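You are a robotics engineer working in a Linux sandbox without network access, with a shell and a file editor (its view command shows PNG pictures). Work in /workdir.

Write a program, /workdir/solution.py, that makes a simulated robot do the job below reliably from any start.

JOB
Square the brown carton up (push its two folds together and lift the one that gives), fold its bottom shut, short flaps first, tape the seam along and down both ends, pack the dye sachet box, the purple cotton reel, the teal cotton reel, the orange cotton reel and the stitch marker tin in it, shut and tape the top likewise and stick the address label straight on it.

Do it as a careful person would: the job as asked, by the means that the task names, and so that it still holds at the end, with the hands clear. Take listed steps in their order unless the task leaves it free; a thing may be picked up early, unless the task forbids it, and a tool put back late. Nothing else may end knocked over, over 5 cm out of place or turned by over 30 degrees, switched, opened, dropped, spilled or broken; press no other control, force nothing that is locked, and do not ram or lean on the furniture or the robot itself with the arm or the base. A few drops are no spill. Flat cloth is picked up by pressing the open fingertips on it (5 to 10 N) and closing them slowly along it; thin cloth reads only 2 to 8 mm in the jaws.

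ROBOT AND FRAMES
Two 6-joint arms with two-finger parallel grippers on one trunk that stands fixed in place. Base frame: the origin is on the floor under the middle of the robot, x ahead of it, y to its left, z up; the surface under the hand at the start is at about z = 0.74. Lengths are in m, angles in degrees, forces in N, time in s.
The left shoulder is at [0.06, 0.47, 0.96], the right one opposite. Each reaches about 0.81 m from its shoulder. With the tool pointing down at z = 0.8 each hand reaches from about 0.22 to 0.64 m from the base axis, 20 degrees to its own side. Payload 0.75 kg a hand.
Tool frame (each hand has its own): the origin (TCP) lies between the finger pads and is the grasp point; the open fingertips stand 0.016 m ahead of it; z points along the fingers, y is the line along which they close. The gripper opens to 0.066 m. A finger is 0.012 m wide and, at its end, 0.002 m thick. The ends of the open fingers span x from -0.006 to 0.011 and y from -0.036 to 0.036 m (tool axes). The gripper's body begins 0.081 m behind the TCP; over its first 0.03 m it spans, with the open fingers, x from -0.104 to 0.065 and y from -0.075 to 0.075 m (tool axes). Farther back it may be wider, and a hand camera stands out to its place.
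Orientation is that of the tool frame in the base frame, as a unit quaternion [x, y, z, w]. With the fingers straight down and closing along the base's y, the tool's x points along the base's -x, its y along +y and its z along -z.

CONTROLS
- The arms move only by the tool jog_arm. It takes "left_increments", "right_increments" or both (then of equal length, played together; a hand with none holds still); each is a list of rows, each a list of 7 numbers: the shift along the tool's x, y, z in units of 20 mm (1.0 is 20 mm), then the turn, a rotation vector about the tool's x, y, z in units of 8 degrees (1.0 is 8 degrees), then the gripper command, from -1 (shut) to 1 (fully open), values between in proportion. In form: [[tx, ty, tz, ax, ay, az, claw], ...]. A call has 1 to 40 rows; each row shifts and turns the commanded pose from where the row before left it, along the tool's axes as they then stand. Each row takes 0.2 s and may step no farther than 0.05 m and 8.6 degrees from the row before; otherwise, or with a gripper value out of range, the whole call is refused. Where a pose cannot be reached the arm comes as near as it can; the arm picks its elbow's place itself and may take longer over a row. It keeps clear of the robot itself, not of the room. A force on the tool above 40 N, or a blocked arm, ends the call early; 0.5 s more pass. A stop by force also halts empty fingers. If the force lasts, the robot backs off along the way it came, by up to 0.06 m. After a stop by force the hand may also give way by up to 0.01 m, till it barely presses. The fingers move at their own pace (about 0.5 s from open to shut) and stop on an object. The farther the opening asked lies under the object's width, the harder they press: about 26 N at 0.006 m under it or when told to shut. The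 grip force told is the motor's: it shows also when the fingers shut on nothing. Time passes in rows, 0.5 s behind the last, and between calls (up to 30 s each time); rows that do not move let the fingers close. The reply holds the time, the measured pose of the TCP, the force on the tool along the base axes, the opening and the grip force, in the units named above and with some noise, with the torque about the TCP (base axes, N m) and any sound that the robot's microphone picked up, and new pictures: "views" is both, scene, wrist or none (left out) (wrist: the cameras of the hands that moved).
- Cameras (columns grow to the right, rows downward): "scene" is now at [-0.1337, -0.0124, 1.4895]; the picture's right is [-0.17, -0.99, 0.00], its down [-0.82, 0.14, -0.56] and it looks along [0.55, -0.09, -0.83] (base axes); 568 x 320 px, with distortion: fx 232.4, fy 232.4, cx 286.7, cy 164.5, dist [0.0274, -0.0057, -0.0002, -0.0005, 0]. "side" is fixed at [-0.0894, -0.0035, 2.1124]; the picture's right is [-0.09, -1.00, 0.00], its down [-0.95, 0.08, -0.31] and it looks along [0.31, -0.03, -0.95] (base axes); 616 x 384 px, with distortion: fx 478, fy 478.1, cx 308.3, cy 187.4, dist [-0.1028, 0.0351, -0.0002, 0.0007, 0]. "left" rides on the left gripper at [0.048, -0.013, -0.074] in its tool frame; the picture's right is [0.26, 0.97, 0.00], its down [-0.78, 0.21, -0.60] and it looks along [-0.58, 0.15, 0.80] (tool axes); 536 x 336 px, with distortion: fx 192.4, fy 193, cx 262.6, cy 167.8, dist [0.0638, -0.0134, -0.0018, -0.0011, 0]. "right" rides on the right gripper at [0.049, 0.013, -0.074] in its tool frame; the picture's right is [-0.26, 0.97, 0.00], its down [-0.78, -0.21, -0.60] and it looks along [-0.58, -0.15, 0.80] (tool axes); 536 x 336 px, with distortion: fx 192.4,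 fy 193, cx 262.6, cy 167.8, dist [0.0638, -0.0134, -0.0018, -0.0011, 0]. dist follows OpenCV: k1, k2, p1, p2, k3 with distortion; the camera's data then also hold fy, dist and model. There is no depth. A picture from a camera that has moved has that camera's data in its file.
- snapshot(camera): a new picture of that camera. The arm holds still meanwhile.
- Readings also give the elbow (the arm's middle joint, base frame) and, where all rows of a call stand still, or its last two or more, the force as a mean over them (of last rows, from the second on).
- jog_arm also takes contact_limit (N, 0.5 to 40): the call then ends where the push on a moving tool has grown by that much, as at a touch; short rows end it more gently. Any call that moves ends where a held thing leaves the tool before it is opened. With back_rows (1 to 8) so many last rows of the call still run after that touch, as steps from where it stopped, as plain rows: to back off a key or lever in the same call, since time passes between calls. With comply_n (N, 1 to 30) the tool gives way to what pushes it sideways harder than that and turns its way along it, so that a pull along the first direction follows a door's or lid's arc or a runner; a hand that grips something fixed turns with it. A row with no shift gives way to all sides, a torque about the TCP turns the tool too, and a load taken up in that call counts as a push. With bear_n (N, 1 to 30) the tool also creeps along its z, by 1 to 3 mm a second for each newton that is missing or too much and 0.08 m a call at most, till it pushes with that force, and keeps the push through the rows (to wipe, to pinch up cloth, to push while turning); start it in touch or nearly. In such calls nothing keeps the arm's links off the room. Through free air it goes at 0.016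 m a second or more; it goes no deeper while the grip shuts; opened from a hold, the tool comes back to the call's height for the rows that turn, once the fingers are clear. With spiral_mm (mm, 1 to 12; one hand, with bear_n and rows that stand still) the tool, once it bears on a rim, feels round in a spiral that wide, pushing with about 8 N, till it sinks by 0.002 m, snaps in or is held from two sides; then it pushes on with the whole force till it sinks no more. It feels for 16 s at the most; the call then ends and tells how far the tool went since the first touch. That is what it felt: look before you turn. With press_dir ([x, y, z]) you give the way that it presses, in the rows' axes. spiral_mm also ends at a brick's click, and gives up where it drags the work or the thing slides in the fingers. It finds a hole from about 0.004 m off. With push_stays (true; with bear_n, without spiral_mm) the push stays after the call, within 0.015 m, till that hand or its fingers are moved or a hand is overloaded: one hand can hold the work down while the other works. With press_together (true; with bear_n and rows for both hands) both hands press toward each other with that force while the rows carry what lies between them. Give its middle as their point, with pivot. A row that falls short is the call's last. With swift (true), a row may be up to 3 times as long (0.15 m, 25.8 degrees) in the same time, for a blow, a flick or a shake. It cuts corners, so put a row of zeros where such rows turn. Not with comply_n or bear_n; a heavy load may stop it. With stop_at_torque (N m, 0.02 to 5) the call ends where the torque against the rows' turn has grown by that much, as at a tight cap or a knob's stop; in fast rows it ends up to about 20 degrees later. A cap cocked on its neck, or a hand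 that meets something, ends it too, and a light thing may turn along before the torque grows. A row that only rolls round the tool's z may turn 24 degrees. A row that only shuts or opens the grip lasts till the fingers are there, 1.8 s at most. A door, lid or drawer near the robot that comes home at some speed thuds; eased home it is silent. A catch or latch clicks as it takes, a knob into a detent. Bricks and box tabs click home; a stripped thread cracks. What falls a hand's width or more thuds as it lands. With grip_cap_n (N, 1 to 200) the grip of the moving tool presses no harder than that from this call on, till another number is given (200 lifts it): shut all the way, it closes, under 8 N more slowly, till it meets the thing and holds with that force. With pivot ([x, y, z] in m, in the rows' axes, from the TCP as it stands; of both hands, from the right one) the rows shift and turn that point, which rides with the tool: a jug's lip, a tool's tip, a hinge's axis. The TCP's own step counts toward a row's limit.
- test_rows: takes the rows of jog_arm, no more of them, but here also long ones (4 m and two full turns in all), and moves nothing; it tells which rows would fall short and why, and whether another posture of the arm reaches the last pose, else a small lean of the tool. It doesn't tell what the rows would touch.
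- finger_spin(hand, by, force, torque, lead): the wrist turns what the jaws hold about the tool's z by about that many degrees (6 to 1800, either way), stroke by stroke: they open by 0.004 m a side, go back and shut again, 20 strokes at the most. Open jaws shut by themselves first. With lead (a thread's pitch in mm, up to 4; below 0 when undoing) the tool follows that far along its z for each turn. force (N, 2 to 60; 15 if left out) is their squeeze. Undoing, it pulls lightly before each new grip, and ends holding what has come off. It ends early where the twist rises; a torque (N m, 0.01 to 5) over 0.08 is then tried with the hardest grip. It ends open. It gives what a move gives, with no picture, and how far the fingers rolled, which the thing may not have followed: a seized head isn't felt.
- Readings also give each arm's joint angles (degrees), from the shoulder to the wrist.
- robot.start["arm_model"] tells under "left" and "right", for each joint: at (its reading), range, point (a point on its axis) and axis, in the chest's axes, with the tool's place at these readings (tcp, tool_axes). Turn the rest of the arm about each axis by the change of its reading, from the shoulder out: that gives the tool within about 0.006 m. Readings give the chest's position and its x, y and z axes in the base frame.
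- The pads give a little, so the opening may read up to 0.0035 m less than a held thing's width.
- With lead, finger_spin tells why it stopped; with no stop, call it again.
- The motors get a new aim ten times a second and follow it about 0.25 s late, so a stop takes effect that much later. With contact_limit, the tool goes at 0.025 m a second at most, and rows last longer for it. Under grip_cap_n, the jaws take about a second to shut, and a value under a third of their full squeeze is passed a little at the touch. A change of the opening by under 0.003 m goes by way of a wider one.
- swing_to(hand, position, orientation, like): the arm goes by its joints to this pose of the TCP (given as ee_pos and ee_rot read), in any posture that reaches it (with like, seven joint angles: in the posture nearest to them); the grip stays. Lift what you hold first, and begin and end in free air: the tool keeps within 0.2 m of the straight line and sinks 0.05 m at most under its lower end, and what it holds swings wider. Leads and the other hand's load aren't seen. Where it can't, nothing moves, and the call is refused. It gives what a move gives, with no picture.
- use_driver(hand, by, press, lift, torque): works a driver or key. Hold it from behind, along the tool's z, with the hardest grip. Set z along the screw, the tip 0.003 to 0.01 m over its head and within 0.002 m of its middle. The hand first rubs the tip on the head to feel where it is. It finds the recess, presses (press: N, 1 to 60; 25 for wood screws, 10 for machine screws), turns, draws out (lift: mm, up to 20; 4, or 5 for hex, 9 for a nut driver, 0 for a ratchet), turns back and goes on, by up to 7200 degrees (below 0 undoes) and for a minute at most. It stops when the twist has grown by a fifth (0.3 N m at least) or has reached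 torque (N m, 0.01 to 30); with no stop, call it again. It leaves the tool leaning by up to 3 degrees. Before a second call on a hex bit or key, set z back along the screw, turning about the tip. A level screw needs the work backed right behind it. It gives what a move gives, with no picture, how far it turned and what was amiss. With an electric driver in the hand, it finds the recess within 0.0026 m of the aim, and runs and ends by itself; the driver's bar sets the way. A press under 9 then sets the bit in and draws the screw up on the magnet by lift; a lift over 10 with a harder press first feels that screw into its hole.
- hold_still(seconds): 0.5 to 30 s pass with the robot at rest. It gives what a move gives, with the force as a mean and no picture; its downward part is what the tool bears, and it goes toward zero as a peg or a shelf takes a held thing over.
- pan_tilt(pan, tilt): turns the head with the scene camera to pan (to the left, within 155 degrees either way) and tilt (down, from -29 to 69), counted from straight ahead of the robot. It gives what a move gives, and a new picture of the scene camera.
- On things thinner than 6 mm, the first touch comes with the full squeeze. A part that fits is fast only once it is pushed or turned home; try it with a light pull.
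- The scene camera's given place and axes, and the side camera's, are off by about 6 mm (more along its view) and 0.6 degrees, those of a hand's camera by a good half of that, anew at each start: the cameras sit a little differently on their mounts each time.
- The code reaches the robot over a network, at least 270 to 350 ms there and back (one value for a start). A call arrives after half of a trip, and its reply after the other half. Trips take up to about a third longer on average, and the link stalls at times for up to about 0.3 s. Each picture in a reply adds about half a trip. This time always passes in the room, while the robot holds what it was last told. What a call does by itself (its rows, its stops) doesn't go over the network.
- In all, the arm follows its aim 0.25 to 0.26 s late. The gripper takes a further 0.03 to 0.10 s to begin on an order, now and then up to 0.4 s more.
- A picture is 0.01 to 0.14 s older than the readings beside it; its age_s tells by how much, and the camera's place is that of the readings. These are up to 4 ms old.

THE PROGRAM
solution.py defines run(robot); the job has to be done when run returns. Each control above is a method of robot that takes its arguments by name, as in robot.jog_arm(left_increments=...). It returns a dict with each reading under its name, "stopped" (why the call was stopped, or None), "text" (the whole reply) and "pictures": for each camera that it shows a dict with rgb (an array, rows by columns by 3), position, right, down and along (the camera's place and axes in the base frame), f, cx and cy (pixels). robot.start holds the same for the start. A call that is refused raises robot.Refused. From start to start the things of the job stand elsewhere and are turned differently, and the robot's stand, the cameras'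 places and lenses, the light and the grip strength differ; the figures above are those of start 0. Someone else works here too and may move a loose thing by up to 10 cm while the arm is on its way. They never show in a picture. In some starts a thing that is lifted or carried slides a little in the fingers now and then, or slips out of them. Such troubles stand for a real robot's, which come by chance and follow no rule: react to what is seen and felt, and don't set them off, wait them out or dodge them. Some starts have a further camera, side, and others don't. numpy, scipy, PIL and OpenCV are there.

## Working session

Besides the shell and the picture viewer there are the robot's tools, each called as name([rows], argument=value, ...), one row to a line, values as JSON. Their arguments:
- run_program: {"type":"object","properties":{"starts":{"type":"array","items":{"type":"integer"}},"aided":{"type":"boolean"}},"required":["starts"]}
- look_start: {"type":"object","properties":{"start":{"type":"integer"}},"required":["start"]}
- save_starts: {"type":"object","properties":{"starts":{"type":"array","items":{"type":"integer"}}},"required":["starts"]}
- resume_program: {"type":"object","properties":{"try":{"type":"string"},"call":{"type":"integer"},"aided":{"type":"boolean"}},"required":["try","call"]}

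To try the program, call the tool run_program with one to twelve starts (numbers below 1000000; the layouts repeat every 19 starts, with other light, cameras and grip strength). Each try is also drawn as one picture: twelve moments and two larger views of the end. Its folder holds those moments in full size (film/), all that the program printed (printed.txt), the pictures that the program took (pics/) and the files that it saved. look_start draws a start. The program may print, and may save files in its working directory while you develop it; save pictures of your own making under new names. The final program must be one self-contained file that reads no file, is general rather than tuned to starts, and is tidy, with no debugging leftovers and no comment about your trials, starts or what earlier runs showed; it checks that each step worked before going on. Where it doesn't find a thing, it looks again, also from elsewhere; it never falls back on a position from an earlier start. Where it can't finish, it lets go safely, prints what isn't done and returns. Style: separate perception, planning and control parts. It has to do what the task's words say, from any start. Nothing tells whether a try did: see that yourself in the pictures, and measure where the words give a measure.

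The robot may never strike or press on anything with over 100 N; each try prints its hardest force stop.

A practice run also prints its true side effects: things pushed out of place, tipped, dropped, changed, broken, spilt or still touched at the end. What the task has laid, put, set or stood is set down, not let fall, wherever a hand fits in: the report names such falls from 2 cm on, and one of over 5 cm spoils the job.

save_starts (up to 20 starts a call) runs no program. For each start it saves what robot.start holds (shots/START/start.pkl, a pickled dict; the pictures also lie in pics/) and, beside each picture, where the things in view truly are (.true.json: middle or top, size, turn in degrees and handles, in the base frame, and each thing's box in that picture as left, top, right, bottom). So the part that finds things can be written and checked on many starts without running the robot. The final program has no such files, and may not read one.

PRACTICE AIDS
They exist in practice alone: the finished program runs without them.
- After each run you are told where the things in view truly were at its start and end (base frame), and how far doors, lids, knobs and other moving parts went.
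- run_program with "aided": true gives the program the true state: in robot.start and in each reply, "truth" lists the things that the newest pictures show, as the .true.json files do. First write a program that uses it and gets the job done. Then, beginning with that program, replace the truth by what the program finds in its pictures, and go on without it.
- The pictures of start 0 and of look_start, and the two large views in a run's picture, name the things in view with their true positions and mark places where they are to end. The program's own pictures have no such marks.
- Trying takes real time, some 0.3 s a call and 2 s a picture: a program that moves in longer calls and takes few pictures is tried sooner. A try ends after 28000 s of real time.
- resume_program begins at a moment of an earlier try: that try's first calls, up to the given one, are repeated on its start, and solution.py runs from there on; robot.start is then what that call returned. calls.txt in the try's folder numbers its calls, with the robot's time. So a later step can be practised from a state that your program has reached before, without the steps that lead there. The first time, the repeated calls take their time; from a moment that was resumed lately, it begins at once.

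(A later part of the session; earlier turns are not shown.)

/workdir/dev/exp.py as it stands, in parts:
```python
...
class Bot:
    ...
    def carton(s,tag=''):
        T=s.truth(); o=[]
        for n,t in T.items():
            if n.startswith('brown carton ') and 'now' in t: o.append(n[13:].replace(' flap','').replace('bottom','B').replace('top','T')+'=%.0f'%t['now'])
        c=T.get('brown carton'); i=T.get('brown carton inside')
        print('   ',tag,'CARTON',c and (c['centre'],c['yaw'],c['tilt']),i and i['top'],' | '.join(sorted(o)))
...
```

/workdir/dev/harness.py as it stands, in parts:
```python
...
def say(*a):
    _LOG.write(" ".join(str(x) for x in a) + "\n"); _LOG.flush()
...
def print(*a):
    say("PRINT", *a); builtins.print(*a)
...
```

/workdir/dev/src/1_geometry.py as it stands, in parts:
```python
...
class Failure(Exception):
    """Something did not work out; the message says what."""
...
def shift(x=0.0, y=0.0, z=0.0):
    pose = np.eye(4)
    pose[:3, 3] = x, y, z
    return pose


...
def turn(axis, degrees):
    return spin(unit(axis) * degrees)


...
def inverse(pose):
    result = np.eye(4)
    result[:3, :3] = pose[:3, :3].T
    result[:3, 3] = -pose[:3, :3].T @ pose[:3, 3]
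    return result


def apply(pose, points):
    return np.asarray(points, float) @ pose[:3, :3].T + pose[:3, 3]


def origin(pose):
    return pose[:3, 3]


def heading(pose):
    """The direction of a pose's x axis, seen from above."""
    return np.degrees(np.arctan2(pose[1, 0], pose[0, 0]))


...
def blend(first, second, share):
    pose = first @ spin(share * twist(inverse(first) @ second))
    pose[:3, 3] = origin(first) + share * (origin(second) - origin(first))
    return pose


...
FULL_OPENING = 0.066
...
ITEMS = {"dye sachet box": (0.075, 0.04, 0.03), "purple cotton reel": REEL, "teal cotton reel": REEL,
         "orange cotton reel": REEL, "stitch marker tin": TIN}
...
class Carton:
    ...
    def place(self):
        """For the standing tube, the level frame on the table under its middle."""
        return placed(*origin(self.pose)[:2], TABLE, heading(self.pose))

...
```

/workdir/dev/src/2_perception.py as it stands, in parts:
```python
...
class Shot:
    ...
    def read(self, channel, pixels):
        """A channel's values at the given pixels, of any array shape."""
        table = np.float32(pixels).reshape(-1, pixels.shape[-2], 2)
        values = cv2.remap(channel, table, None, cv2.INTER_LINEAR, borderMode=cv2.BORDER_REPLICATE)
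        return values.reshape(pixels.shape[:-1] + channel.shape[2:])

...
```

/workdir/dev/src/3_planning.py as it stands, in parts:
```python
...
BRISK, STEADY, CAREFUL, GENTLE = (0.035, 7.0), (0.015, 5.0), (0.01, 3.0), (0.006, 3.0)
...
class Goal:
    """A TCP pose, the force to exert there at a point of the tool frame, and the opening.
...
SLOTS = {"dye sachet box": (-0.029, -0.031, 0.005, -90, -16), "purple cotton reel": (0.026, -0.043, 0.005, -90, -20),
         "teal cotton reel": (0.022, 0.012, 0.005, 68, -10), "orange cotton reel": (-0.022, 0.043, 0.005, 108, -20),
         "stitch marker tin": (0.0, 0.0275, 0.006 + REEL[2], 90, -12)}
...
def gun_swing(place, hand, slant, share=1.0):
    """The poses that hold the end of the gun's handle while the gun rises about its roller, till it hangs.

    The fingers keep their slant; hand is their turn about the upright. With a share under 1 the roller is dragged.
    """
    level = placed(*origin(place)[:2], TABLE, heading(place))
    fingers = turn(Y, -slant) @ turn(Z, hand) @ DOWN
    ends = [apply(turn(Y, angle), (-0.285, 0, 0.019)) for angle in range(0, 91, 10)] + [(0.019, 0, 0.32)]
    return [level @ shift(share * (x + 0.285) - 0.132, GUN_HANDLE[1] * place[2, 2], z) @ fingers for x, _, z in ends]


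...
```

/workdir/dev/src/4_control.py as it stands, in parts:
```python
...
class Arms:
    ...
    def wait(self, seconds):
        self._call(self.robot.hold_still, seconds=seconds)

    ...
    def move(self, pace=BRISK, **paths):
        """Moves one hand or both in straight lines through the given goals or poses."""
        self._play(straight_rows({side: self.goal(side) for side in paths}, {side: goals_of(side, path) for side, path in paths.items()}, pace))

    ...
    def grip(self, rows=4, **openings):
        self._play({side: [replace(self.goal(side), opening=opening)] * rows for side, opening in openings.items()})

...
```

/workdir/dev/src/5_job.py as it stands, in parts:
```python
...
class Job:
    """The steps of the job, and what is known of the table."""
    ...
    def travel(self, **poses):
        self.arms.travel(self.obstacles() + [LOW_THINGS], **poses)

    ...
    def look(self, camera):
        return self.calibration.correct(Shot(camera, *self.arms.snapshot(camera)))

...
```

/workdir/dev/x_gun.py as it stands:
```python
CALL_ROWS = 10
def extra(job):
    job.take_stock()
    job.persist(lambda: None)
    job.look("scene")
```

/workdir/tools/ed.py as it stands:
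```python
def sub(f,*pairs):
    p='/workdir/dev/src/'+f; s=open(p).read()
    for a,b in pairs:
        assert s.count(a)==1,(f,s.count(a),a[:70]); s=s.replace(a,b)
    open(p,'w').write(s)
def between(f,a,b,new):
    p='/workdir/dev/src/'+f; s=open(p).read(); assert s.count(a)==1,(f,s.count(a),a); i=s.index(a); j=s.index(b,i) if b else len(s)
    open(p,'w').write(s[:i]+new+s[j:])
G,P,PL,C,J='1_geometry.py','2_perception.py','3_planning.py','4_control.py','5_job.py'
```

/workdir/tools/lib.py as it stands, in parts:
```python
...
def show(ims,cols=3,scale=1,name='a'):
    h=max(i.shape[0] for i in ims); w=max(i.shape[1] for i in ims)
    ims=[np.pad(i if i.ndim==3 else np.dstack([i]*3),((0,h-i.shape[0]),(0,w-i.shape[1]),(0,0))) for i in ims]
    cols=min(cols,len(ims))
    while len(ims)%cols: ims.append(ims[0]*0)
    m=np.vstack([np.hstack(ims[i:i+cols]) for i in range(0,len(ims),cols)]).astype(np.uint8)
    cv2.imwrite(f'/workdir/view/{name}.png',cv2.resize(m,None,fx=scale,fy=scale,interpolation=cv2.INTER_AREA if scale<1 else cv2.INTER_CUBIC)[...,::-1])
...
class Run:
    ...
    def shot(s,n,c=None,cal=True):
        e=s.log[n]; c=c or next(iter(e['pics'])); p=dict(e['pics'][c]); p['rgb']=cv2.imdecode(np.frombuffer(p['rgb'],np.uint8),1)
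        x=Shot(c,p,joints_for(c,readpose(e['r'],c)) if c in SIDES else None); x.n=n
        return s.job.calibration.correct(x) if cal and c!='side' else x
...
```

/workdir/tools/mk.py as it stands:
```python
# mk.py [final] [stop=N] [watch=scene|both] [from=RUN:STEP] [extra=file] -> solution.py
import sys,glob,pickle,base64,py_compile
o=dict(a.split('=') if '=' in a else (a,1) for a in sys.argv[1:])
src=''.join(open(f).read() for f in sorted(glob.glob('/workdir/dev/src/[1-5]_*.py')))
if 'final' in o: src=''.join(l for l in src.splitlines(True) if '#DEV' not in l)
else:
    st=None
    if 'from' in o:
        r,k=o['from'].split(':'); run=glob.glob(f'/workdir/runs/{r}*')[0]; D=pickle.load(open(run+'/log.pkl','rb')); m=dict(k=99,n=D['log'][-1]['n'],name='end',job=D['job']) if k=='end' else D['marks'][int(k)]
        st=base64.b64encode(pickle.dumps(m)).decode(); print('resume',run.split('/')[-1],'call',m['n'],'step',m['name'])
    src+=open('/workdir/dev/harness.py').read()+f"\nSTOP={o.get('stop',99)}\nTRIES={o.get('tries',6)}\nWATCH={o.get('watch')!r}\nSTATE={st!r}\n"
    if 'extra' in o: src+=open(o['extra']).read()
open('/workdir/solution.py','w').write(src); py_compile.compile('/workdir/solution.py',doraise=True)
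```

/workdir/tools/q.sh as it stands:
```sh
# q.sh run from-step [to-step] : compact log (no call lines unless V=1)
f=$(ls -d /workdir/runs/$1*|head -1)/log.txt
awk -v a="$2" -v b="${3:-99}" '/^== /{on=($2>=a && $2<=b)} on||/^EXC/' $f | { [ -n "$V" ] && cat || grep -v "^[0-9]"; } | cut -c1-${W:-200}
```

resume_program(try="091_start4", call=555, aided=true)

```text
start 4: the program ran to its end; ended at 1473 s after 91 calls; force stops 4, the hardest at 40 N; side effects: none; picture: runs/095_start4/film.png
truly, at the start (base frame, m): dye sachet box middle [0.397, 0.239, 0.755], turned -101.0 degrees; brown carton inside top [0.294, -0.227, 0.818], turned -73.0 degrees; purple cotton reel middle [0.323, -0.002, 0.761], turned -87.0 degrees; teal cotton reel middle [0.276, 0.072, 0.761], turned -81.0 degrees; orange cotton reel middle [0.405, 0.013, 0.761], turned -78.0 degrees; stitch marker tin middle [0.485, 0.241, 0.753], turned 11.0 degrees; address label middle [0.497, 0.077, 0.815], turned -97.0 degrees; brown carton left wall middle [0.327, -0.181, 0.748], turned to 2.0 degrees (shut 90.0, open 0.0); brown carton left top flap middle [0.408, -0.157, 0.748], turned to 0.0 degrees (shut 90.0, open 0.0); brown carton front top flap middle [0.422, -0.189, 0.742], turned to 0.0 degrees (shut 90.0, open 0.0); label feeder middle [0.523, 0.073, 0.777], turned -97.0 degrees; brown carton left bottom flap middle [0.245, -0.205, 0.748], turned to 0.0 degrees (shut 90.0, open 0.0); brown carton front bottom flap middle [0.251, -0.24, 0.742], turned to 0.0 degrees (shut 90.0, open 0.0); brown carton back wall middle [0.379, -0.358, 0.751], turned to 178.0 degrees (shut 90.0, open 0.0); brown carton back top flap middle [0.465, -0.333, 0.751], turned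 to 0.0 degrees (shut 90.0, open 0.0); brown carton back bottom flap middle [0.294, -0.384, 0.751], turned to 0.0 degrees (shut 90.0, open 0.0)
truly, at the end (base frame, m): brown carton middle [0.401, -0.042, 0.792], turned -36.0 degrees; dye sachet box middle [0.313, -0.118, 0.761], turned -125.0 degrees; brown carton inside top [0.356, -0.104, 0.748], turned -36.0 degrees; purple cotton reel middle [0.345, -0.158, 0.766], turned 172.0 degrees; teal cotton reel middle [0.383, -0.105, 0.767], turned -19.0 degrees; orange cotton reel middle [0.364, -0.051, 0.767], turned -9.0 degrees; stitch marker tin middle [0.375, -0.075, 0.801], turned 96.0 degrees; address label middle [0.497, 0.077, 0.815], turned -97.0 degrees; brown carton back top flap middle [0.338, -0.139, 0.843], turned to 90.3 degrees (shut 90.0, open 0.0); brown carton left top flap middle [0.299, -0.061, 0.83], turned to 103.7 degrees (shut 90.0, open 0.0); brown carton front top flap middle [0.378, -0.072, 0.843], turned to 90.6 degrees (shut 90.0, open 0.0); brown carton back wall middle [0.316, -0.17, 0.792], turned to 92.5 degrees (shut 90.0, open 0.0); brown carton left wall middle [0.268, -0.04, 0.792], turned to 87.5 degrees (shut 90.0, open 0.0); brown carton right top flap middle [0.418, -0.151, 0.83], turned to 103.5 degrees (shut 90.0, open 0.0); brown carton right wall middle [0.449, -0.171, 0.792], turned to 87.5 degrees (shut 90.0, open 0.0); brown carton left bottom flap middle [0.299, -0.061, 0.745], turned to 89.7 degrees (shut 90.0, open 0.0)
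truly, parts that move: brown carton left wall turns from 90 (shut) to 0 (open) degrees: 2 at the start, 2 to 135 on the way, 87.5 at the end; brown carton left top flap turns from 90 (shut) to 0 (open) degrees: 0 at the start, -0.1 to 172 on the way, 103.7 at the end; brown carton front top flap turns from 90 (shut) to 0 (open) degrees: 0 at the start, -73.8 to 90.7 on the way, 90.6 at the end; brown carton left bottom flap turns from 90 (shut) to 0 (open) degrees: 0 at the start, 0 to 172 on the way, 89.7 at the end; brown carton front bottom flap turns from 90 (shut) to 0 (open) degrees: 0 at the start, -2.7 to 90.7 on the way, 90 at the end; brown carton back wall turns from 90 (shut) to 0 (open) degrees: 178 at the start, 45 to 178 on the way, 92.5 at the end; brown carton back top flap turns from 90 (shut) to 0 (open) degrees: 0 at the start, -78.1 to 90.7 on the way, 90.3 at the end; brown carton back bottom flap turns from 90 (shut) to 0 (open) degrees: 0 at the start, -1.5 to 90.7 on the way, 90 at the end
Trying again: stopped in row 3 (right hand): the force on the tool passed its limit at 40 N (the readings are from after the stop).
Trying again: stopped in row 3 (right hand): the force on the tool passed its limit at 40 N (the readings are from after the stop).
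Trying again: stopped in row 3 (right hand): the force on the tool passed its limit at 40 N (the readings are from after the stop).
Trying again: stopped in row 3 (right hand): the force on the tool passed its limit at 40 N (the readings are from after the stop).
```

```bash
cd /workdir && grep -v "lane\|confirm in\|TEXT heard\|>> roller\|before in\|None 0" runs/095_start4/log.txt | cut -c1-190 | head -40
```

```text
556 t1264 look_at:2216 jog_ | l [0.301 0.579 1.06 ] e[ 1 -1  0] r0.5 | r [ 0.297 -0.583  1.06 ] e[-3 -3  0] r0.2
      TRUE in [0.356, -0.104, 0.748] yaw -36.0 
559 t0 look:2104 snap left
      TRUE in [0.356, -0.104, 0.748] yaw -36.0 tilt 90 bT=90 bW=92 fT=91 lB=90 lT=104 lW=88 rW=88
560 t0 look:2104 snap right
      TRUE in [0.356, -0.104, 0.748] yaw -36.0 tilt 90 bT=90 bW=92 fT=91 lT=104 lW=88 rT=104 rW=88
561 t0 look:2104 snap scene
   carton [ 0.3585 -0.0989  0.792 ] -35.7 94.0 [90. 90. 90. 90.]
563 t0 look:2104 snap right
      TRUE in [0.356, -0.104, 0.748] yaw -36.0 tilt 90 bT=90 bW=92 fT=91 lB=90 lT=104 lW=88 rW=88
    tape gun ([0.337, -0.383], 45) 0.64
567 t0 look:2104 snap right
      TRUE in [0.356, -0.104, 0.748] yaw -36.0 tilt 90 bB=90 bT=90 bW=92 fT=91 lT=104 rT=104 rW=88
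    tape gun ([0.339, -0.38], 46) 0.83
      turning ease 0.12 1
571 t1298 approach:2077 jog_ | r [ 0.237 -0.465  0.859] e[ 1 -1  0] r0.4
572 t1300 approach:2078 jog_ | r [ 0.237 -0.464  0.784] e[1 0 0] r0.4
      TRUE in [0.356, -0.104, 0.748] yaw -36.0 tilt 90 bB=90 bT=90 bW=92 lB=90 lT=104 rT=104 rW=88
573 t1302 turn_gun_over:2482 jog_ | r [ 0.237 -0.464  0.757] e[2 0 0] r0.4
574 t1304 turn_gun_over:2482 jog_ | r [ 0.237 -0.464  0.758] e[1 0 0] r0.4
575 t1305 turn_gun_over:2482 jog_ | r [ 0.237 -0.464  0.76 ] e[1 0 2] r0.8
      touch r 1.4
576 t1306 turn_gun_over:2483 jog_ | r [ 0.236 -0.464  0.759] e[0 0 0] r0.1
577 t1308 turn_gun_over:2484 jog_ | r [ 0.237 -0.464  0.759] e[1 0 0] r0.4 o0.0220
578 t1312 turn_gun_over:2488 jog_ | r [ 0.237 -0.461  0.806] e[-104 -107 -254] r0.5 o0.0217
579 t1314 turn_gun_over:2488 jog_ | r [ 0.245 -0.453  0.864] e[ -96 -100 -196] r0.3 o0.0217
      TRUE in [0.356, -0.104, 0.748] yaw -36.0 tilt 90 bB=90 bT=90 bW=92 fT=91 lT=104 rT=104 rW=88
580 t1318 turn_gun_over:2488 jog_ | r [ 0.257 -0.44   0.919] e[ -84  -86 -141] r0.6 o0.0217
581 t1320 turn_gun_over:2488 jog_ | r [ 0.275 -0.421  0.969] e[-66 -67 -91] r0.4 o0.0217
582 t1324 turn_gun_over:2488 jog_ | r [ 0.303 -0.393  1.008] e[-38 -39 -52] r0.8 o0.0217
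583 t1326 turn_gun_over:2488 jog_ | r [ 0.337 -0.357  1.022] e[ -4  -3 -38] r0.8 o0.0217
584 t1329 turn_gun_over:2488 jog_ | r [ 0.34  -0.352  1.057] e[ 0  1 -3] r0.7 o0.0217
588 t1340 set_down:2241 jog_ | r [ 0.582 -0.611  1.035] e[246   7 264] r2.0 o0.0217
      TRUE in [0.356, -0.104, 0.748] yaw -36.0 tilt 90 
589 t1344 set_down:2241 jog_ | r [ 0.49  -0.615  1.002] e[154   3 231] r2.2 o0.0217
590 t1346 set_down:2241 jog_ | r [ 0.412 -0.619  0.937] e[ 75   0 166] r1.4 o0.0217
591 t1349 set_down:2241 jog_ | r [ 0.359 -0.62   0.848] e[22 -2 77] r0.9 o0.0217
592 t1352 set_down:2241 jog_ | r [ 0.343 -0.623  0.781] e[ 6 -5 10] r2.2 o0.0217
593 t1354 set_down:2243 jog_ | r [ 0.346 -0.624  0.779] e[10 -6 20] r3.6 o0.0217
    TEXT stopped in row 3 (right hand): the force on the tool passed its limit at 40 N (the readings are from after the stop); the commanded pose is now the measured one
```

```bash
cd /workdir && cat tools/v.py | head -20; python3 tools/v.py 095_start4 577 593 scene 12
```

```text
# v.py run first last [cams|none] [n] : log lines and a montage
exec(open('/workdir/tools/lib.py').read())
a=sys.argv[1:]; R=Run(a[0]); lo=int(a[1]) if len(a)>1 else 0; hi=int(a[2]) if len(a)>2 else 9999
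on=lo==0
for l in open(R.dir+'/log.txt'):
    w=l.split(' ')[0]
    if w.isdigit(): on=lo<=int(w)<=hi
    if (on and not(" snap " in l and len(a)>3) and not (os.environ.get("Q") and l[0].isdigit())) or l.startswith('EXC'): print(l.rstrip()[:200])
cams=a[3].split(',') if len(a)>3 else ['none']
S=R.shots(lo,hi,cams); N=int(a[4]) if len(a)>4 else 12
if len(S)>N: S=[S[i] for i in np.linspace(0,len(S)-1,N).round().astype(int)]
ims=[]
for s in S:
    im=s.rgb
    if s.name in('scene','side'):
        P=np.array([0.36,-0.1,0.85]); u=s.project(P); k=200/(s.focal[0]/length(s.eye-P)*0.36)
        im=cv2.warpAffine(im,np.array([[k,0,200-u[0]*k],[0,k,130-u[1]*k]]),(400,260),flags=cv2.INTER_CUBIC)
    else: im=cv2.resize(im,(400,251),interpolation=cv2.INTER_AREA)
    im=im.copy(); cv2.putText(im,f'{s.n} {s.name}',(3,14),0,0.5,(255,255,0),1); ims.append(im)
if ims: show(ims,4 if len(ims)>6 else 3)
577 t1308 turn_gun_over:2484 jog_ | r [ 0.237 -0.464  0.759] e[1 0 0] r0.4 o0.0220
578 t1312 turn_gun_over:2488 jog_ | r [ 0.237 -0.461  0.806] e[-104 -107 -254] r0.5 o0.0217
579 t1314 turn_gun_over:2488 jog_ | r [ 0.245 -0.453  0.864] e[ -96 -100 -196] r0.3 o0.0217
      TRUE in [0.356, -0.104, 0.748] yaw -36.0 tilt 90 bB=90 bT=90 bW=92 fT=91 lT=104 rT=104 rW=88
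580 t1318 turn_gun_over:2488 jog_ | r [ 0.257 -0.44   0.919] e[ -84  -86 -141] r0.6 o0.0217
581 t1320 turn_gun_over:2488 jog_ | r [ 0.275 -0.421  0.969] e[-66 -67 -91] r0.4 o0.0217
582 t1324 turn_gun_over:2488 jog_ | r [ 0.303 -0.393  1.008] e[-38 -39 -52] r0.8 o0.0217
583 t1326 turn_gun_over:2488 jog_ | r [ 0.337 -0.357  1.022] e[ -4  -3 -38] r0.8 o0.0217
584 t1329 turn_gun_over:2488 jog_ | r [ 0.34  -0.352  1.057] e[ 0  1 -3] r0.7 o0.0217
588 t1340 set_down:2241 jog_ | r [ 0.582 -0.611  1.035] e[246   7 264] r2.0 o0.0217
      TRUE in [0.356, -0.104, 0.748] yaw -36.0 tilt 90
589 t1344 set_down:2241 jog_ | r [ 0.49  -0.615  1.002] e[154   3 231] r2.2 o0.0217
590 t1346 set_down:2241 jog_ | r [ 0.412 -0.619  0.937] e[ 75   0 166] r1.4 o0.0217
591 t1349 set_down:2241 jog_ | r [ 0.359 -0.62   0.848] e[22 -2 77] r0.9 o0.0217
592 t1352 set_down:2241 jog_ | r [ 0.343 -0.623  0.781] e[ 6 -5 10] r2.2 o0.0217
593 t1354 set_down:2243 jog_ | r [ 0.346 -0.624  0.779] e[10 -6 20] r3.6 o0.0217
    TEXT stopped in row 3 (right hand): the force on the tool passed its limit at 40 N (the readings are from after the stop); the commanded pose is now the measured one
```

View /workdir/view/a.png

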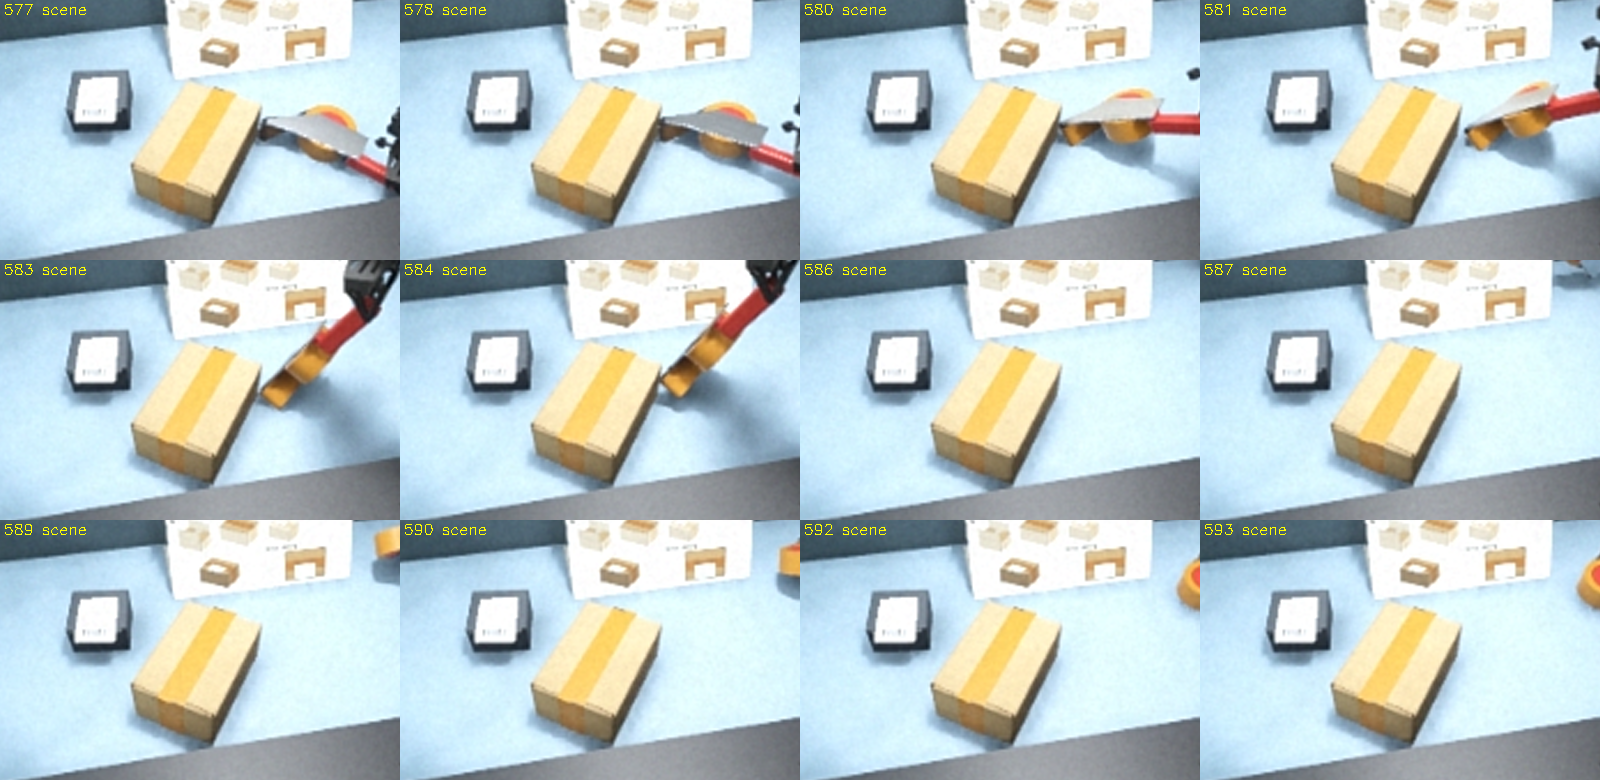

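```bash
cd /workdir && cat > /tmp/e3.py <<'EOF'
exec(open('/workdir/tools/ed.py').read())
sub(PL,
('''    ends = [apply(turn(Y, angle), (-0.285, 0, 0.019)) for angle in range(0, 91, 10)] + [(0.019, 0, 0.32)]
''','''    height = 0.03 + 0.011 * place[2, 2]
    ends = [apply(turn(Y, angle), (-0.285, 0, height)) for angle in range(0, 91, 10)] + [(height, 0, 0.32)]
'''))
EOF
python3 /tmp/e3.py; sed -i 's/^CALL_ROWS = 10//' dev/x_gun.py; python3 tools/mk.py from=091_start4:end extra=dev/x_gun.py; python3 - <<'EOF'
exec(open('/workdir/tools/lib.py').read())
R=Run('091_start4')
for e in R.log:
    for t in e['r'].get('truth',[]):
        if t['name']=='red tape gun': print(e['n'],t['centre'],t['yaw'],t['tilt']); break
    else: continue
    if e['n']>20: break
EOF
```

```text
resume 091_start4 call 555 step endTraceback (most recent call last):
  File "<stdin>", line 4, in <module>
TypeError: 'int' object is not subscriptable
```

resume_program(try="091_start4", call=555, aided=true)

```text
start 4: the program ran to its end; ended at 1347 s after 28 calls; force stops 0; side effects: none; picture: runs/096_start4/film.png
truly, at the start (base frame, m): dye sachet box middle [0.397, 0.239, 0.755], turned -101.0 degrees; brown carton inside top [0.294, -0.227, 0.818], turned -73.0 degrees; purple cotton reel middle [0.323, -0.002, 0.761], turned -87.0 degrees; teal cotton reel middle [0.276, 0.072, 0.761], turned -81.0 degrees; orange cotton reel middle [0.405, 0.013, 0.761], turned -78.0 degrees; stitch marker tin middle [0.485, 0.241, 0.753], turned 11.0 degrees; address label middle [0.497, 0.077, 0.815], turned -97.0 degrees; brown carton left wall middle [0.327, -0.181, 0.748], turned to 2.0 degrees (shut 90.0, open 0.0); brown carton left top flap middle [0.408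, -0.157, 0.748], turned to 0.0 degrees (shut 90.0, open 0.0); brown carton front top flap middle [0.422, -0.189, 0.742], turned to 0.0 degrees (shut 90.0, open 0.0); label feeder middle [0.523, 0.073, 0.777], turned -97.0 degrees; brown carton left bottom flap middle [0.245, -0.205, 0.748], turned to 0.0 degrees (shut 90.0, open 0.0); brown carton front bottom flap middle [0.251, -0.24, 0.742], turned to 0.0 degrees (shut 90.0, open 0.0); brown carton back wall middle [0.379, -0.358, 0.751], turned to 178.0 degrees (shut 90.0, open 0.0); brown carton back top flap middle [0.465, -0.333, 0.751], turned to 0.0 degrees (shut 90.0, open 0.0); brown carton back bottom flap middle [0.294, -0.384, 0.751], turned to 0.0 degrees (shut 90.0, open 0.0)
truly, at the end (base frame, m): brown carton middle [0.401, -0.042, 0.792], turned -36.0 degrees; address label middle [0.497, 0.077, 0.815], turned -97.0 degrees; red tape gun middle [0.465, -0.609, 0.769], turned 1.0 degrees
truly, parts that move: brown carton left wall turns from 90 (shut) to 0 (open) degrees: 2 at the start, 2 to 87.5 on the way, 87.5 at the end; brown carton left top flap turns from 90 (shut) to 0 (open) degrees: 0 at the start, 0 to 103.7 on the way, 103.7 at the end; brown carton front top flap turns from 90 (shut) to 0 (open) degrees: 0 at the start, 0 to 90.7 on the way, 90.6 at the end; brown carton left bottom flap turns from 90 (shut) to 0 (open) degrees: 0 at the start, 0 to 0 on the way, 0 at the end; brown carton front bottom flap turns from 90 (shut) to 0 (open) degrees: 0 at the start, 0 to 0 on the way, 0 at the end; brown carton back wall turns from 90 (shut) to 0 (open) degrees: 178 at the start, 92.5 to 178 on the way, 92.5 at the end; brown carton back top flap turns from 90 (shut) to 0 (open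) degrees: 0 at the start, 0 to 90.4 on the way, 90.3 at the end; brown carton back bottom flap turns from 90 (shut) to 0 (open) degrees: 0 at the start, 0 to 0 on the way, 0 at the end
```

```bash
cd /workdir && grep -v "lane\|confirm in\|TEXT heard\|>> roller\|before in\|None 0\|TRUE\|snap" runs/096_start4/log.txt | cut -c1-150 | tail -22;  python3 - <<'EOF'
exec(open('/workdir/tools/lib.py').read())
R=Run('096_start4')
for e in R.log:
    for t in e['r'].get('truth',[]):
        if t['name']=='red tape gun': print(e['n'],t['centre'],t['yaw'],t['tilt']); break
EOF
```

```text
556 t1264 look_at:2217 jog_ | l [0.301 0.579 1.06 ] e[ 1 -1  0] r0.5 | r [ 0.297 -0.583  1.06 ] e[-3 -3  0] r0.2
   carton [ 0.3585 -0.0986  0.792 ] -35.6 93.7 [90. 90. 90. 90.]
    tape gun ([0.337, -0.383], 45) 0.64
    tape gun ([0.339, -0.38], 46) 0.82
      turning ease 0.12 1
567 t1293 approach:2078 jog_ | r [ 0.237 -0.464  0.859] e[2 0 0] r0.3
568 t1295 approach:2079 jog_ | r [ 0.237 -0.464  0.784] e[1 0 0] r0.4
569 t1296 turn_gun_over:2483 jog_ | r [ 0.235 -0.464  0.757] e[-1  0 -1] r0.1
570 t1298 turn_gun_over:2483 jog_ | r [ 0.236 -0.464  0.758] e[0 0 0] r0.3
571 t1299 turn_gun_over:2483 jog_ | r [ 0.236 -0.464  0.76 ] e[0 0 2] r0.7
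      touch r 1.5
572 t1300 turn_gun_over:2484 jog_ | r [ 0.236 -0.463  0.761] e[1 1 2] r0.4
573 t1302 turn_gun_over:2485 jog_ | r [ 0.235 -0.463  0.761] e[0 1 2] r0.2 o0.0217
574 t1311 turn_gun_over:2489 jog_ | r [ 0.274 -0.422  0.97 ] e[-66 -68 -90] r0.5 o0.0217
575 t1317 turn_gun_over:2489 jog_ | r [ 0.34  -0.353  1.059] e[-1  1 -1] r0.5 o0.0217
577 t1332 set_down:2242 jog_ | r [ 0.398 -0.619  0.925] e[ 62  -1 132] r1.5 o0.0217
578 t1336 set_down:2242 jog_ | r [ 0.338 -0.621  0.796] e[ 2 -2  3] r0.8 o0.0217
579 t1338 set_down:2244 jog_ | r [ 0.335 -0.62   0.784] e[-1 -2  3] r0.2 o0.0217
580 t1340 set_down:2247 jog_ | r [ 0.337 -0.619  0.782] e[ 0 -1  1] r0.3
581 t1343 put_back:2254 jog_ | r [ 0.376 -0.617  0.932] e[0 0 1] r0.3
    tape gun ([0.473, -0.602], 3) 0.71Traceback (most recent call last):
  File "<stdin>", line 4, in <module>
TypeError: 'int' object is not subscriptable
```

```bash
cd /workdir && cat > dev/x_slip.py <<'EOF'
_set_down, _dropped = Job.set_down, set()
def _sd(self, side, way, opening):
    name = self.holds[side].name
    if sys._getframe(1).f_code.co_name == "pack" and name not in _dropped:
        _dropped.add(name)
        rng = np.random.default_rng(int(abs(origin(way[0])[1]) * 1e6))
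        d = apply(turn(Z, heading(self.carton.pose)), (rng.uniform(-0.03, 0.03), rng.uniform(-0.0, 0.03) * np.sign(-SLOTS[name][1] + 1e-9), 0))
        self.travel(left=shift(*d) @ way[0])
        self.arms.move(CAREFUL, left=Goal(blend(shift(*d) @ way[0], way[1], rng.uniform(0, 0.6)), opening=None))
        self.arms.grip(left=FULL_OPENING); self.arms.wait(2); self.look("left")
        say("DROP", [(t["name"][:6], np.round(apply(inverse(self.carton.pose), np.array(t["centre"])) * 1000 + (0, 0, 52)).astype(int).tolist(), t.get("tilt")) for t in self.arms.robot.last.get("truth", []) if t["name"] in ITEMS and t["name"] not in self.places])
        raise Failure("injected drop")
    return _set_down(self, side, way, opening)
Job.set_down = _sd
EOF
python3 tools/mk.py from=091_start9:7 extra=dev/x_slip.py stop=12
```

```text
resume 091_start9 call 213 step pack the dye sachet box
```

resume_program(try="091_start9", call=213, aided=true)

```text
start 9: the program ran to its end; ended at 1007 s after 249 calls; force stops 0; side effects: dye box was dropped, not set down; cop purple was dropped, not set down; cop teal was dropped, not set down; dye sachet box was let fall 14 cm into its place; purple cotton reel was let fall 14 cm into its place; teal cotton reel was let fall 13 cm into its place; picture: runs/097_start9/film.png
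truly, at the start (base frame, m): dye sachet box middle [0.258, 0.37, 0.755], turned -95.0 degrees; brown carton inside top [0.297, -0.045, 0.818], turned -90.0 degrees; purple cotton reel middle [0.348, 0.229, 0.761], turned -4.0 degrees; teal cotton reel middle [0.403, 0.117, 0.761], turned 169.0 degrees; orange cotton reel middle [0.293, 0.116, 0.761], turned 87.0 degrees; stitch marker tin middle [0.363, 0.39, 0.753], turned 113.0 degrees; address label middle [0.462, 0.23, 0.815], turned -90.0 degrees; label feeder middle [0.488, 0.23, 0.777], turned -90.0 degrees; brown carton left wall middle [0.342, -0.01, 0.748], turned to 2.0 degrees (shut 90.0, open 0.0); brown carton left top flap middle [0.427, -0.01, 0.748], turned to 0.0 degrees (shut 90.0, open 0.0); brown carton left bottom flap middle [0.257, -0.01, 0.748], turned to 0.0 degrees (shut 90.0, open 0.0); brown carton front top flap middle [0.431, -0.045, 0.742], turned to 0.0 degrees (shut 90.0, open 0.0); brown carton front bottom flap middle [0.253, -0.045, 0.742], turned to 0.0 degrees (shut 90.0, open 0.0); brown carton back wall middle [0.342, -0.195, 0.751], turned to 178.0 degrees (shut 90.0, open 0.0); brown carton back top flap middle [0.431, -0.195, 0.751], turned to 0.0 degrees (shut 90.0, open 0.0); brown carton back bottom flap middle [0.253, -0.195, 0.751], turned to 0.0 degrees (shut 90.0, open 0.0)
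truly, at the end (base frame, m): brown carton middle [0.392, 0.008, 0.792], turned -90.0 degrees; dye sachet box middle [0.287, 0.056, 0.765], turned -178.0 degrees; brown carton inside top [0.315, 0.007, 0.748], turned -90.0 degrees; purple cotton reel middle [0.278, -0.001, 0.765], turned 176.0 degrees; teal cotton reel middle [0.36, -0.002, 0.768], turned -84.0 degrees; orange cotton reel middle [0.535, 0.362, 0.761], turned 57.0 degrees; stitch marker tin middle [0.363, 0.39, 0.753], turned 113.0 degrees; address label middle [0.462, 0.23, 0.815], turned -90.0 degrees; red tape gun middle [0.383, -0.452, 0.769], turned 11.0 degrees
truly, parts that move: brown carton left wall turns from 90 (shut) to 0 (open) degrees: 2 at the start, 2 to 135 on the way, 87.4 at the end; brown carton left top flap turns from 90 (shut) to 0 (open) degrees: 0 at the start, 0 to 0 on the way, -0 at the end; brown carton left bottom flap turns from 90 (shut) to 0 (open) degrees: 0 at the start, 0 to 172 on the way, 92.4 at the end; brown carton front top flap turns from 90 (shut) to 0 (open) degrees: 0 at the start, -73.8 to 3 on the way, -36.3 at the end; brown carton front bottom flap turns from 90 (shut) to 0 (open) degrees: 0 at the start, -1.5 to 90.7 on the way, 90.5 at the end; brown carton back wall turns from 90 (shut) to 0 (open) degrees: 178 at the start, 45 to 178 on the way, 92.6 at the end; brown carton back top flap turns from 90 (shut) to 0 (open) degrees: 0 at the start, -75.1 to 2.6 on the way, -37 at the end; brown carton back bottom flap turns from 90 (shut) to 0 (open) degrees: 0 at the start, -1.5 to 90.7 on the way, 90.4 at the end
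Trying again: injected drop.
The dye sachet box has slipped from the fingers.
The dye sachet box has fallen into the carton, and cannot be set down afresh.
Trying again: injected drop.
The purple cotton reel has slipped from the fingers.
The purple cotton reel has fallen into the carton, and cannot be set down afresh.
Trying again: injected drop.
The teal cotton reel has slipped from the fingers.
Trying again: the teal cotton reel is nowhere to be seen.
Trying again: the teal cotton reel is nowhere to be seen.
Trying again: the teal cotton reel is nowhere to be seen.
Trying again: the teal cotton reel is nowhere to be seen.
```

```bash
cd /workdir && tools/q.sh 097 7 | grep -v "lane\|confirm in\|TEXT heard\|>> roller\|before in\|None 0\|TRUE\|snap" | cut -c1-170
```

```text
== 7 pack the dye sachet box (call 213)
   pick dye sachet box -16 0.9 left
    dye sachet box ([0.259, 0.369], -95) 0.73
    dye sachet box ([0.26, 0.37], 85) 0.72
DROP [('dye sa', [-49, -29, 25], 3)]
PRINT Trying again: injected drop.
   @ pack:2336 _sd:2747
PRINT The dye sachet box has slipped from the fingers.
   carton [0.3156 0.0068 0.792 ] -90.0 92.8 [-32.   2. -35.  -1.]
      level 0.006 0.52 True
   inside dye sachet box (array([-0.051, -0.029, -0.046]), np.float32(0.52))
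      take out ease 0.0
PRINT The dye sachet box has fallen into the carton, and cannot be set down afresh.
== 8 pack the purple cotton reel (call 243)
   pick purple cotton reel -20 3.9 left
    purple cotton reel ([0.346, 0.228], 0) 0.92
    purple cotton reel ([0.345, 0.228], 0) 0.86
DROP [('dye sa', [-48, -29, 25], 3), ('purple', [8, -38, 25], 0)]
PRINT Trying again: injected drop.
   @ pack:2336 _sd:2747
PRINT The purple cotton reel has slipped from the fingers.
   carton [0.3153 0.0066 0.792 ] -90.0 92.9 [-31.   2. -36.  -1.]
      level 0.006 0.61 True
      level 0.035 0.44 False
   inside purple cotton reel (array([ 0.007, -0.036, -0.046]), np.float32(0.61))
      take out ease 0.0
PRINT The purple cotton reel has fallen into the carton, and cannot be set down afresh.
== 9 pack the teal cotton reel (call 274)
   pick teal cotton reel -10 4 left
    teal cotton reel ([0.445, 0.361], 0) 0.85
    teal cotton reel ([0.445, 0.361], 0) 0.82
DROP [('dye sa', [-49, -28, 25], 2), ('purple', [8, -37, 25], 0), ('teal c', [9, 45, 28], 90)]
PRINT Trying again: injected drop.
   @ pack:2336 _sd:2747
PRINT The teal cotton reel has slipped from the fingers.
   carton [0.3158 0.0067 0.792 ] -89.8 92.6 [-31.   2. -35.  -1.]
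      level 0.006 0.27 True
      level 0.035 0.2 False
      level 0.047 0.2 False
   inside teal cotton reel False
PRINT Trying again: the teal cotton reel is nowhere to be seen.
   @ take_stock:2145 seek_missing:2165
   carton [0.3157 0.007  0.792 ] -89.9 92.9 [-31.   2. -35.  -1.]
      level 0.006 0.28 True
      level 0.035 0.2 False
      level 0.047 0.2 False
   inside teal cotton reel False
PRINT Trying again: the teal cotton reel is nowhere to be seen.
   @ take_stock:2145 seek_missing:2165
   carton [0.3157 0.0071 0.792 ] -90.0 93.0 [-30.   2. -35.  -1.]
      level 0.006 0.26 True
      level 0.035 0.2 False
      level 0.047 0.2 False
   inside teal cotton reel False
PRINT Trying again: the teal cotton reel is nowhere to be seen.
   @ take_stock:2145 seek_missing:2165
   carton [0.3157 0.007  0.792 ] -90.0 92.8 [-30.   2. -35.  -1.]
      level 0.006 0.23 True
      level 0.035 0.2 False
      level 0.047 0.19 False
   inside teal cotton reel False
PRINT Trying again: the teal cotton reel is nowhere to be seen.
   @ take_stock:2145 seek_missing:2165
   carton [0.3155 0.007  0.792 ] -90.0 92.9 [-31.   2. -35.  -1.]
      level 0.006 0.26 True
      level 0.035 0.2 False
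      level 0.047 0.19 False
   inside teal cotton reel False
EXC Failure the teal cotton reel is nowhere to be seen @ take_stock:2145 seek_missing:2165
```

```bash
cd /workdir && sed -n 1,60p tools/lib.py | cut -c1-200; python3 - <<'EOF'
exec(open('/workdir/tools/lib.py').read())
R=Run('097')
ns=[e['n'] for e in R.log if e['name']=='snapshot' and 'take_out' in str(e['where'])][:6]
print(ns)
ims=[cv2.resize(R.shot(n).rgb[40:300,110:420],None,fx=1.6,fy=1.6,interpolation=cv2.INTER_CUBIC) for n in ns]
show(ims,3)
EOF
```

```text
# shared by the offline tools: the program's parts, and access to recorded runs
import sys,glob,os,pickle,json,time
for _f in sorted(glob.glob('/workdir/dev/src/[1-5]_*.py')): exec(compile(open(_f).read(),_f,'exec'))
say=print
np.set_printoptions(precision=4,suppress=True,linewidth=200)
def truth_of(s):
    T={}
    for f in glob.glob(f'/workdir/shots/{s}/pics/*.true.json'):
        for t in json.load(open(f))['things']: T[t['name']]=t
    return T
def readpose(r,h):
    p=shift(*r[h+'_ee_pos']); p[:3,:3]=Rotation.from_quat(r[h+'_ee_rot']).as_matrix(); return p
def show(ims,cols=3,scale=1,name='a'):
    h=max(i.shape[0] for i in ims); w=max(i.shape[1] for i in ims)
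    ims=[np.pad(i if i.ndim==3 else np.dstack([i]*3),((0,h-i.shape[0]),(0,w-i.shape[1]),(0,0))) for i in ims]
    cols=min(cols,len(ims))
    while len(ims)%cols: ims.append(ims[0]*0)
    m=np.vstack([np.hstack(ims[i:i+cols]) for i in range(0,len(ims),cols)]).astype(np.uint8)
    cv2.imwrite(f'/workdir/view/{name}.png',cv2.resize(m,None,fx=scale,fy=scale,interpolation=cv2.INTER_AREA if scale<1 else cv2.INTER_CUBIC)[...,::-1])
def draw(shot,boxes,k=1,im=None,col=(0,255,0)):
    if im is None: im=cv2.resize(shot.rgb,None,fx=k,fy=k,interpolation=cv2.INTER_CUBIC)
    i,l,a=edge_points(boxes,0.004); P=place_points(boxes,i,l); P=P[shot.shows(P)]
    for u in (shot.project(P)+0.5)*k: im[int(u[1]),int(u[0])]=col
    return im
def _unpack(o):
    if isinstance(o, dict) and "__c" in o:
        x = object.__new__(globals()[o["__c"]]); x.__dict__.update(_unpack(o["d"])); return x
    if isinstance(o, dict): return {k: _unpack(v) for k, v in o.items()}
    if isinstance(o, (list, tuple, set)): return type(o)(_unpack(v) for v in o)
    return o
class Run:
    def __init__(s,name='-'):
        s.dir=sorted(glob.glob('/workdir/runs/*'))[-1] if name=='-' else name if '/' in name else sorted(glob.glob(f'/workdir/runs/{name}*'))[0]
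        d=pickle.load(open(s.dir+'/log.pkl','rb')); s.log={e['n']:e for e in d['log']}; s.marks=d['marks']; s.job=_unpack(d['job']); s.name=s.dir.split('/')[-1]
        last=next((e['r'] for e in s.log.values() if 'left_ee_pos' in e['r']),{})
        for e in s.log.values(): last=e['r']=dict({k:v for k,v in last.items() if k!='truth'},**e['r'])
    def at(s,k): return _unpack(s.marks[k]['job'])
    def shot(s,n,c=None,cal=True):
        e=s.log[n]; c=c or next(iter(e['pics'])); p=dict(e['pics'][c]); p['rgb']=cv2.imdecode(np.frombuffer(p['rgb'],np.uint8),1)
        x=Shot(c,p,joints_for(c,readpose(e['r'],c)) if c in SIDES else None); x.n=n
        return s.job.calibration.correct(x) if cal and c!='side' else x
    def shots(s,a=0,b=9999,cams=None,cal=True): return [s.shot(n,c,cal) for n,e in s.log.items() if a<=n<=b for c in e['pics'] if (c in cams if cams else c!='side')]
    def truth(s,a=0,b=9999): return {t['name']:t for n,e in s.log.items() if a<=n<=b for t in e['r'].get('truth',[])}
def true_gun(T,G0):
    g=T.get("red tape gun")
    if not g: return None
    d=np.array(g["handles"][0])-g["centre"]
    def res(x):
        G=spin(x)@G0
        return np.r_[(G[:3,:3]@[-0.0934,-0.017,0]-d)*1000,np.degrees(np.arccos(np.clip(G[2,2],-1,1)))-g["tilt"],wrap(heading(G)-g["yaw"])*np.hypot(G[0,0],G[1,0])*0.5]
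    G=spin(least_squares(res,np.zeros(3)+0.1).x)@G0; G[:3,3]=g["centre"]; return G
def hand_at(R,n,h): return tool_pose(h,joints_for(h,readpose(R.log[n]['r'],h))+R.job.calibration.offsets[h])
def recalibrate(R):
    """Calibration from the run's survey pictures with the present code."""
    n=R.marks[1]['n'] if 1 in R.marks else 43; S=R.shots(0,min(n,43),cal=False); C=Calibration(); C.balance(S[:1])
    flat=search_carton([C.correct(S[0])],lying_carton(placed(0.35,-0.1,TABLE,-90)),0.25,range(-40,41,4))
    S=R.shots(0,min(n,43),cal=False); C.balance(S); carton,m=C.solve(S,flat); R.job.calibration=C; return carton,S,m
def grown(box, margin): return replace(box, half=box.half + margin)Traceback (most recent call last):
  File "<stdin>", line 3, in <module>
TypeError: 'int' object is not subscriptable
```

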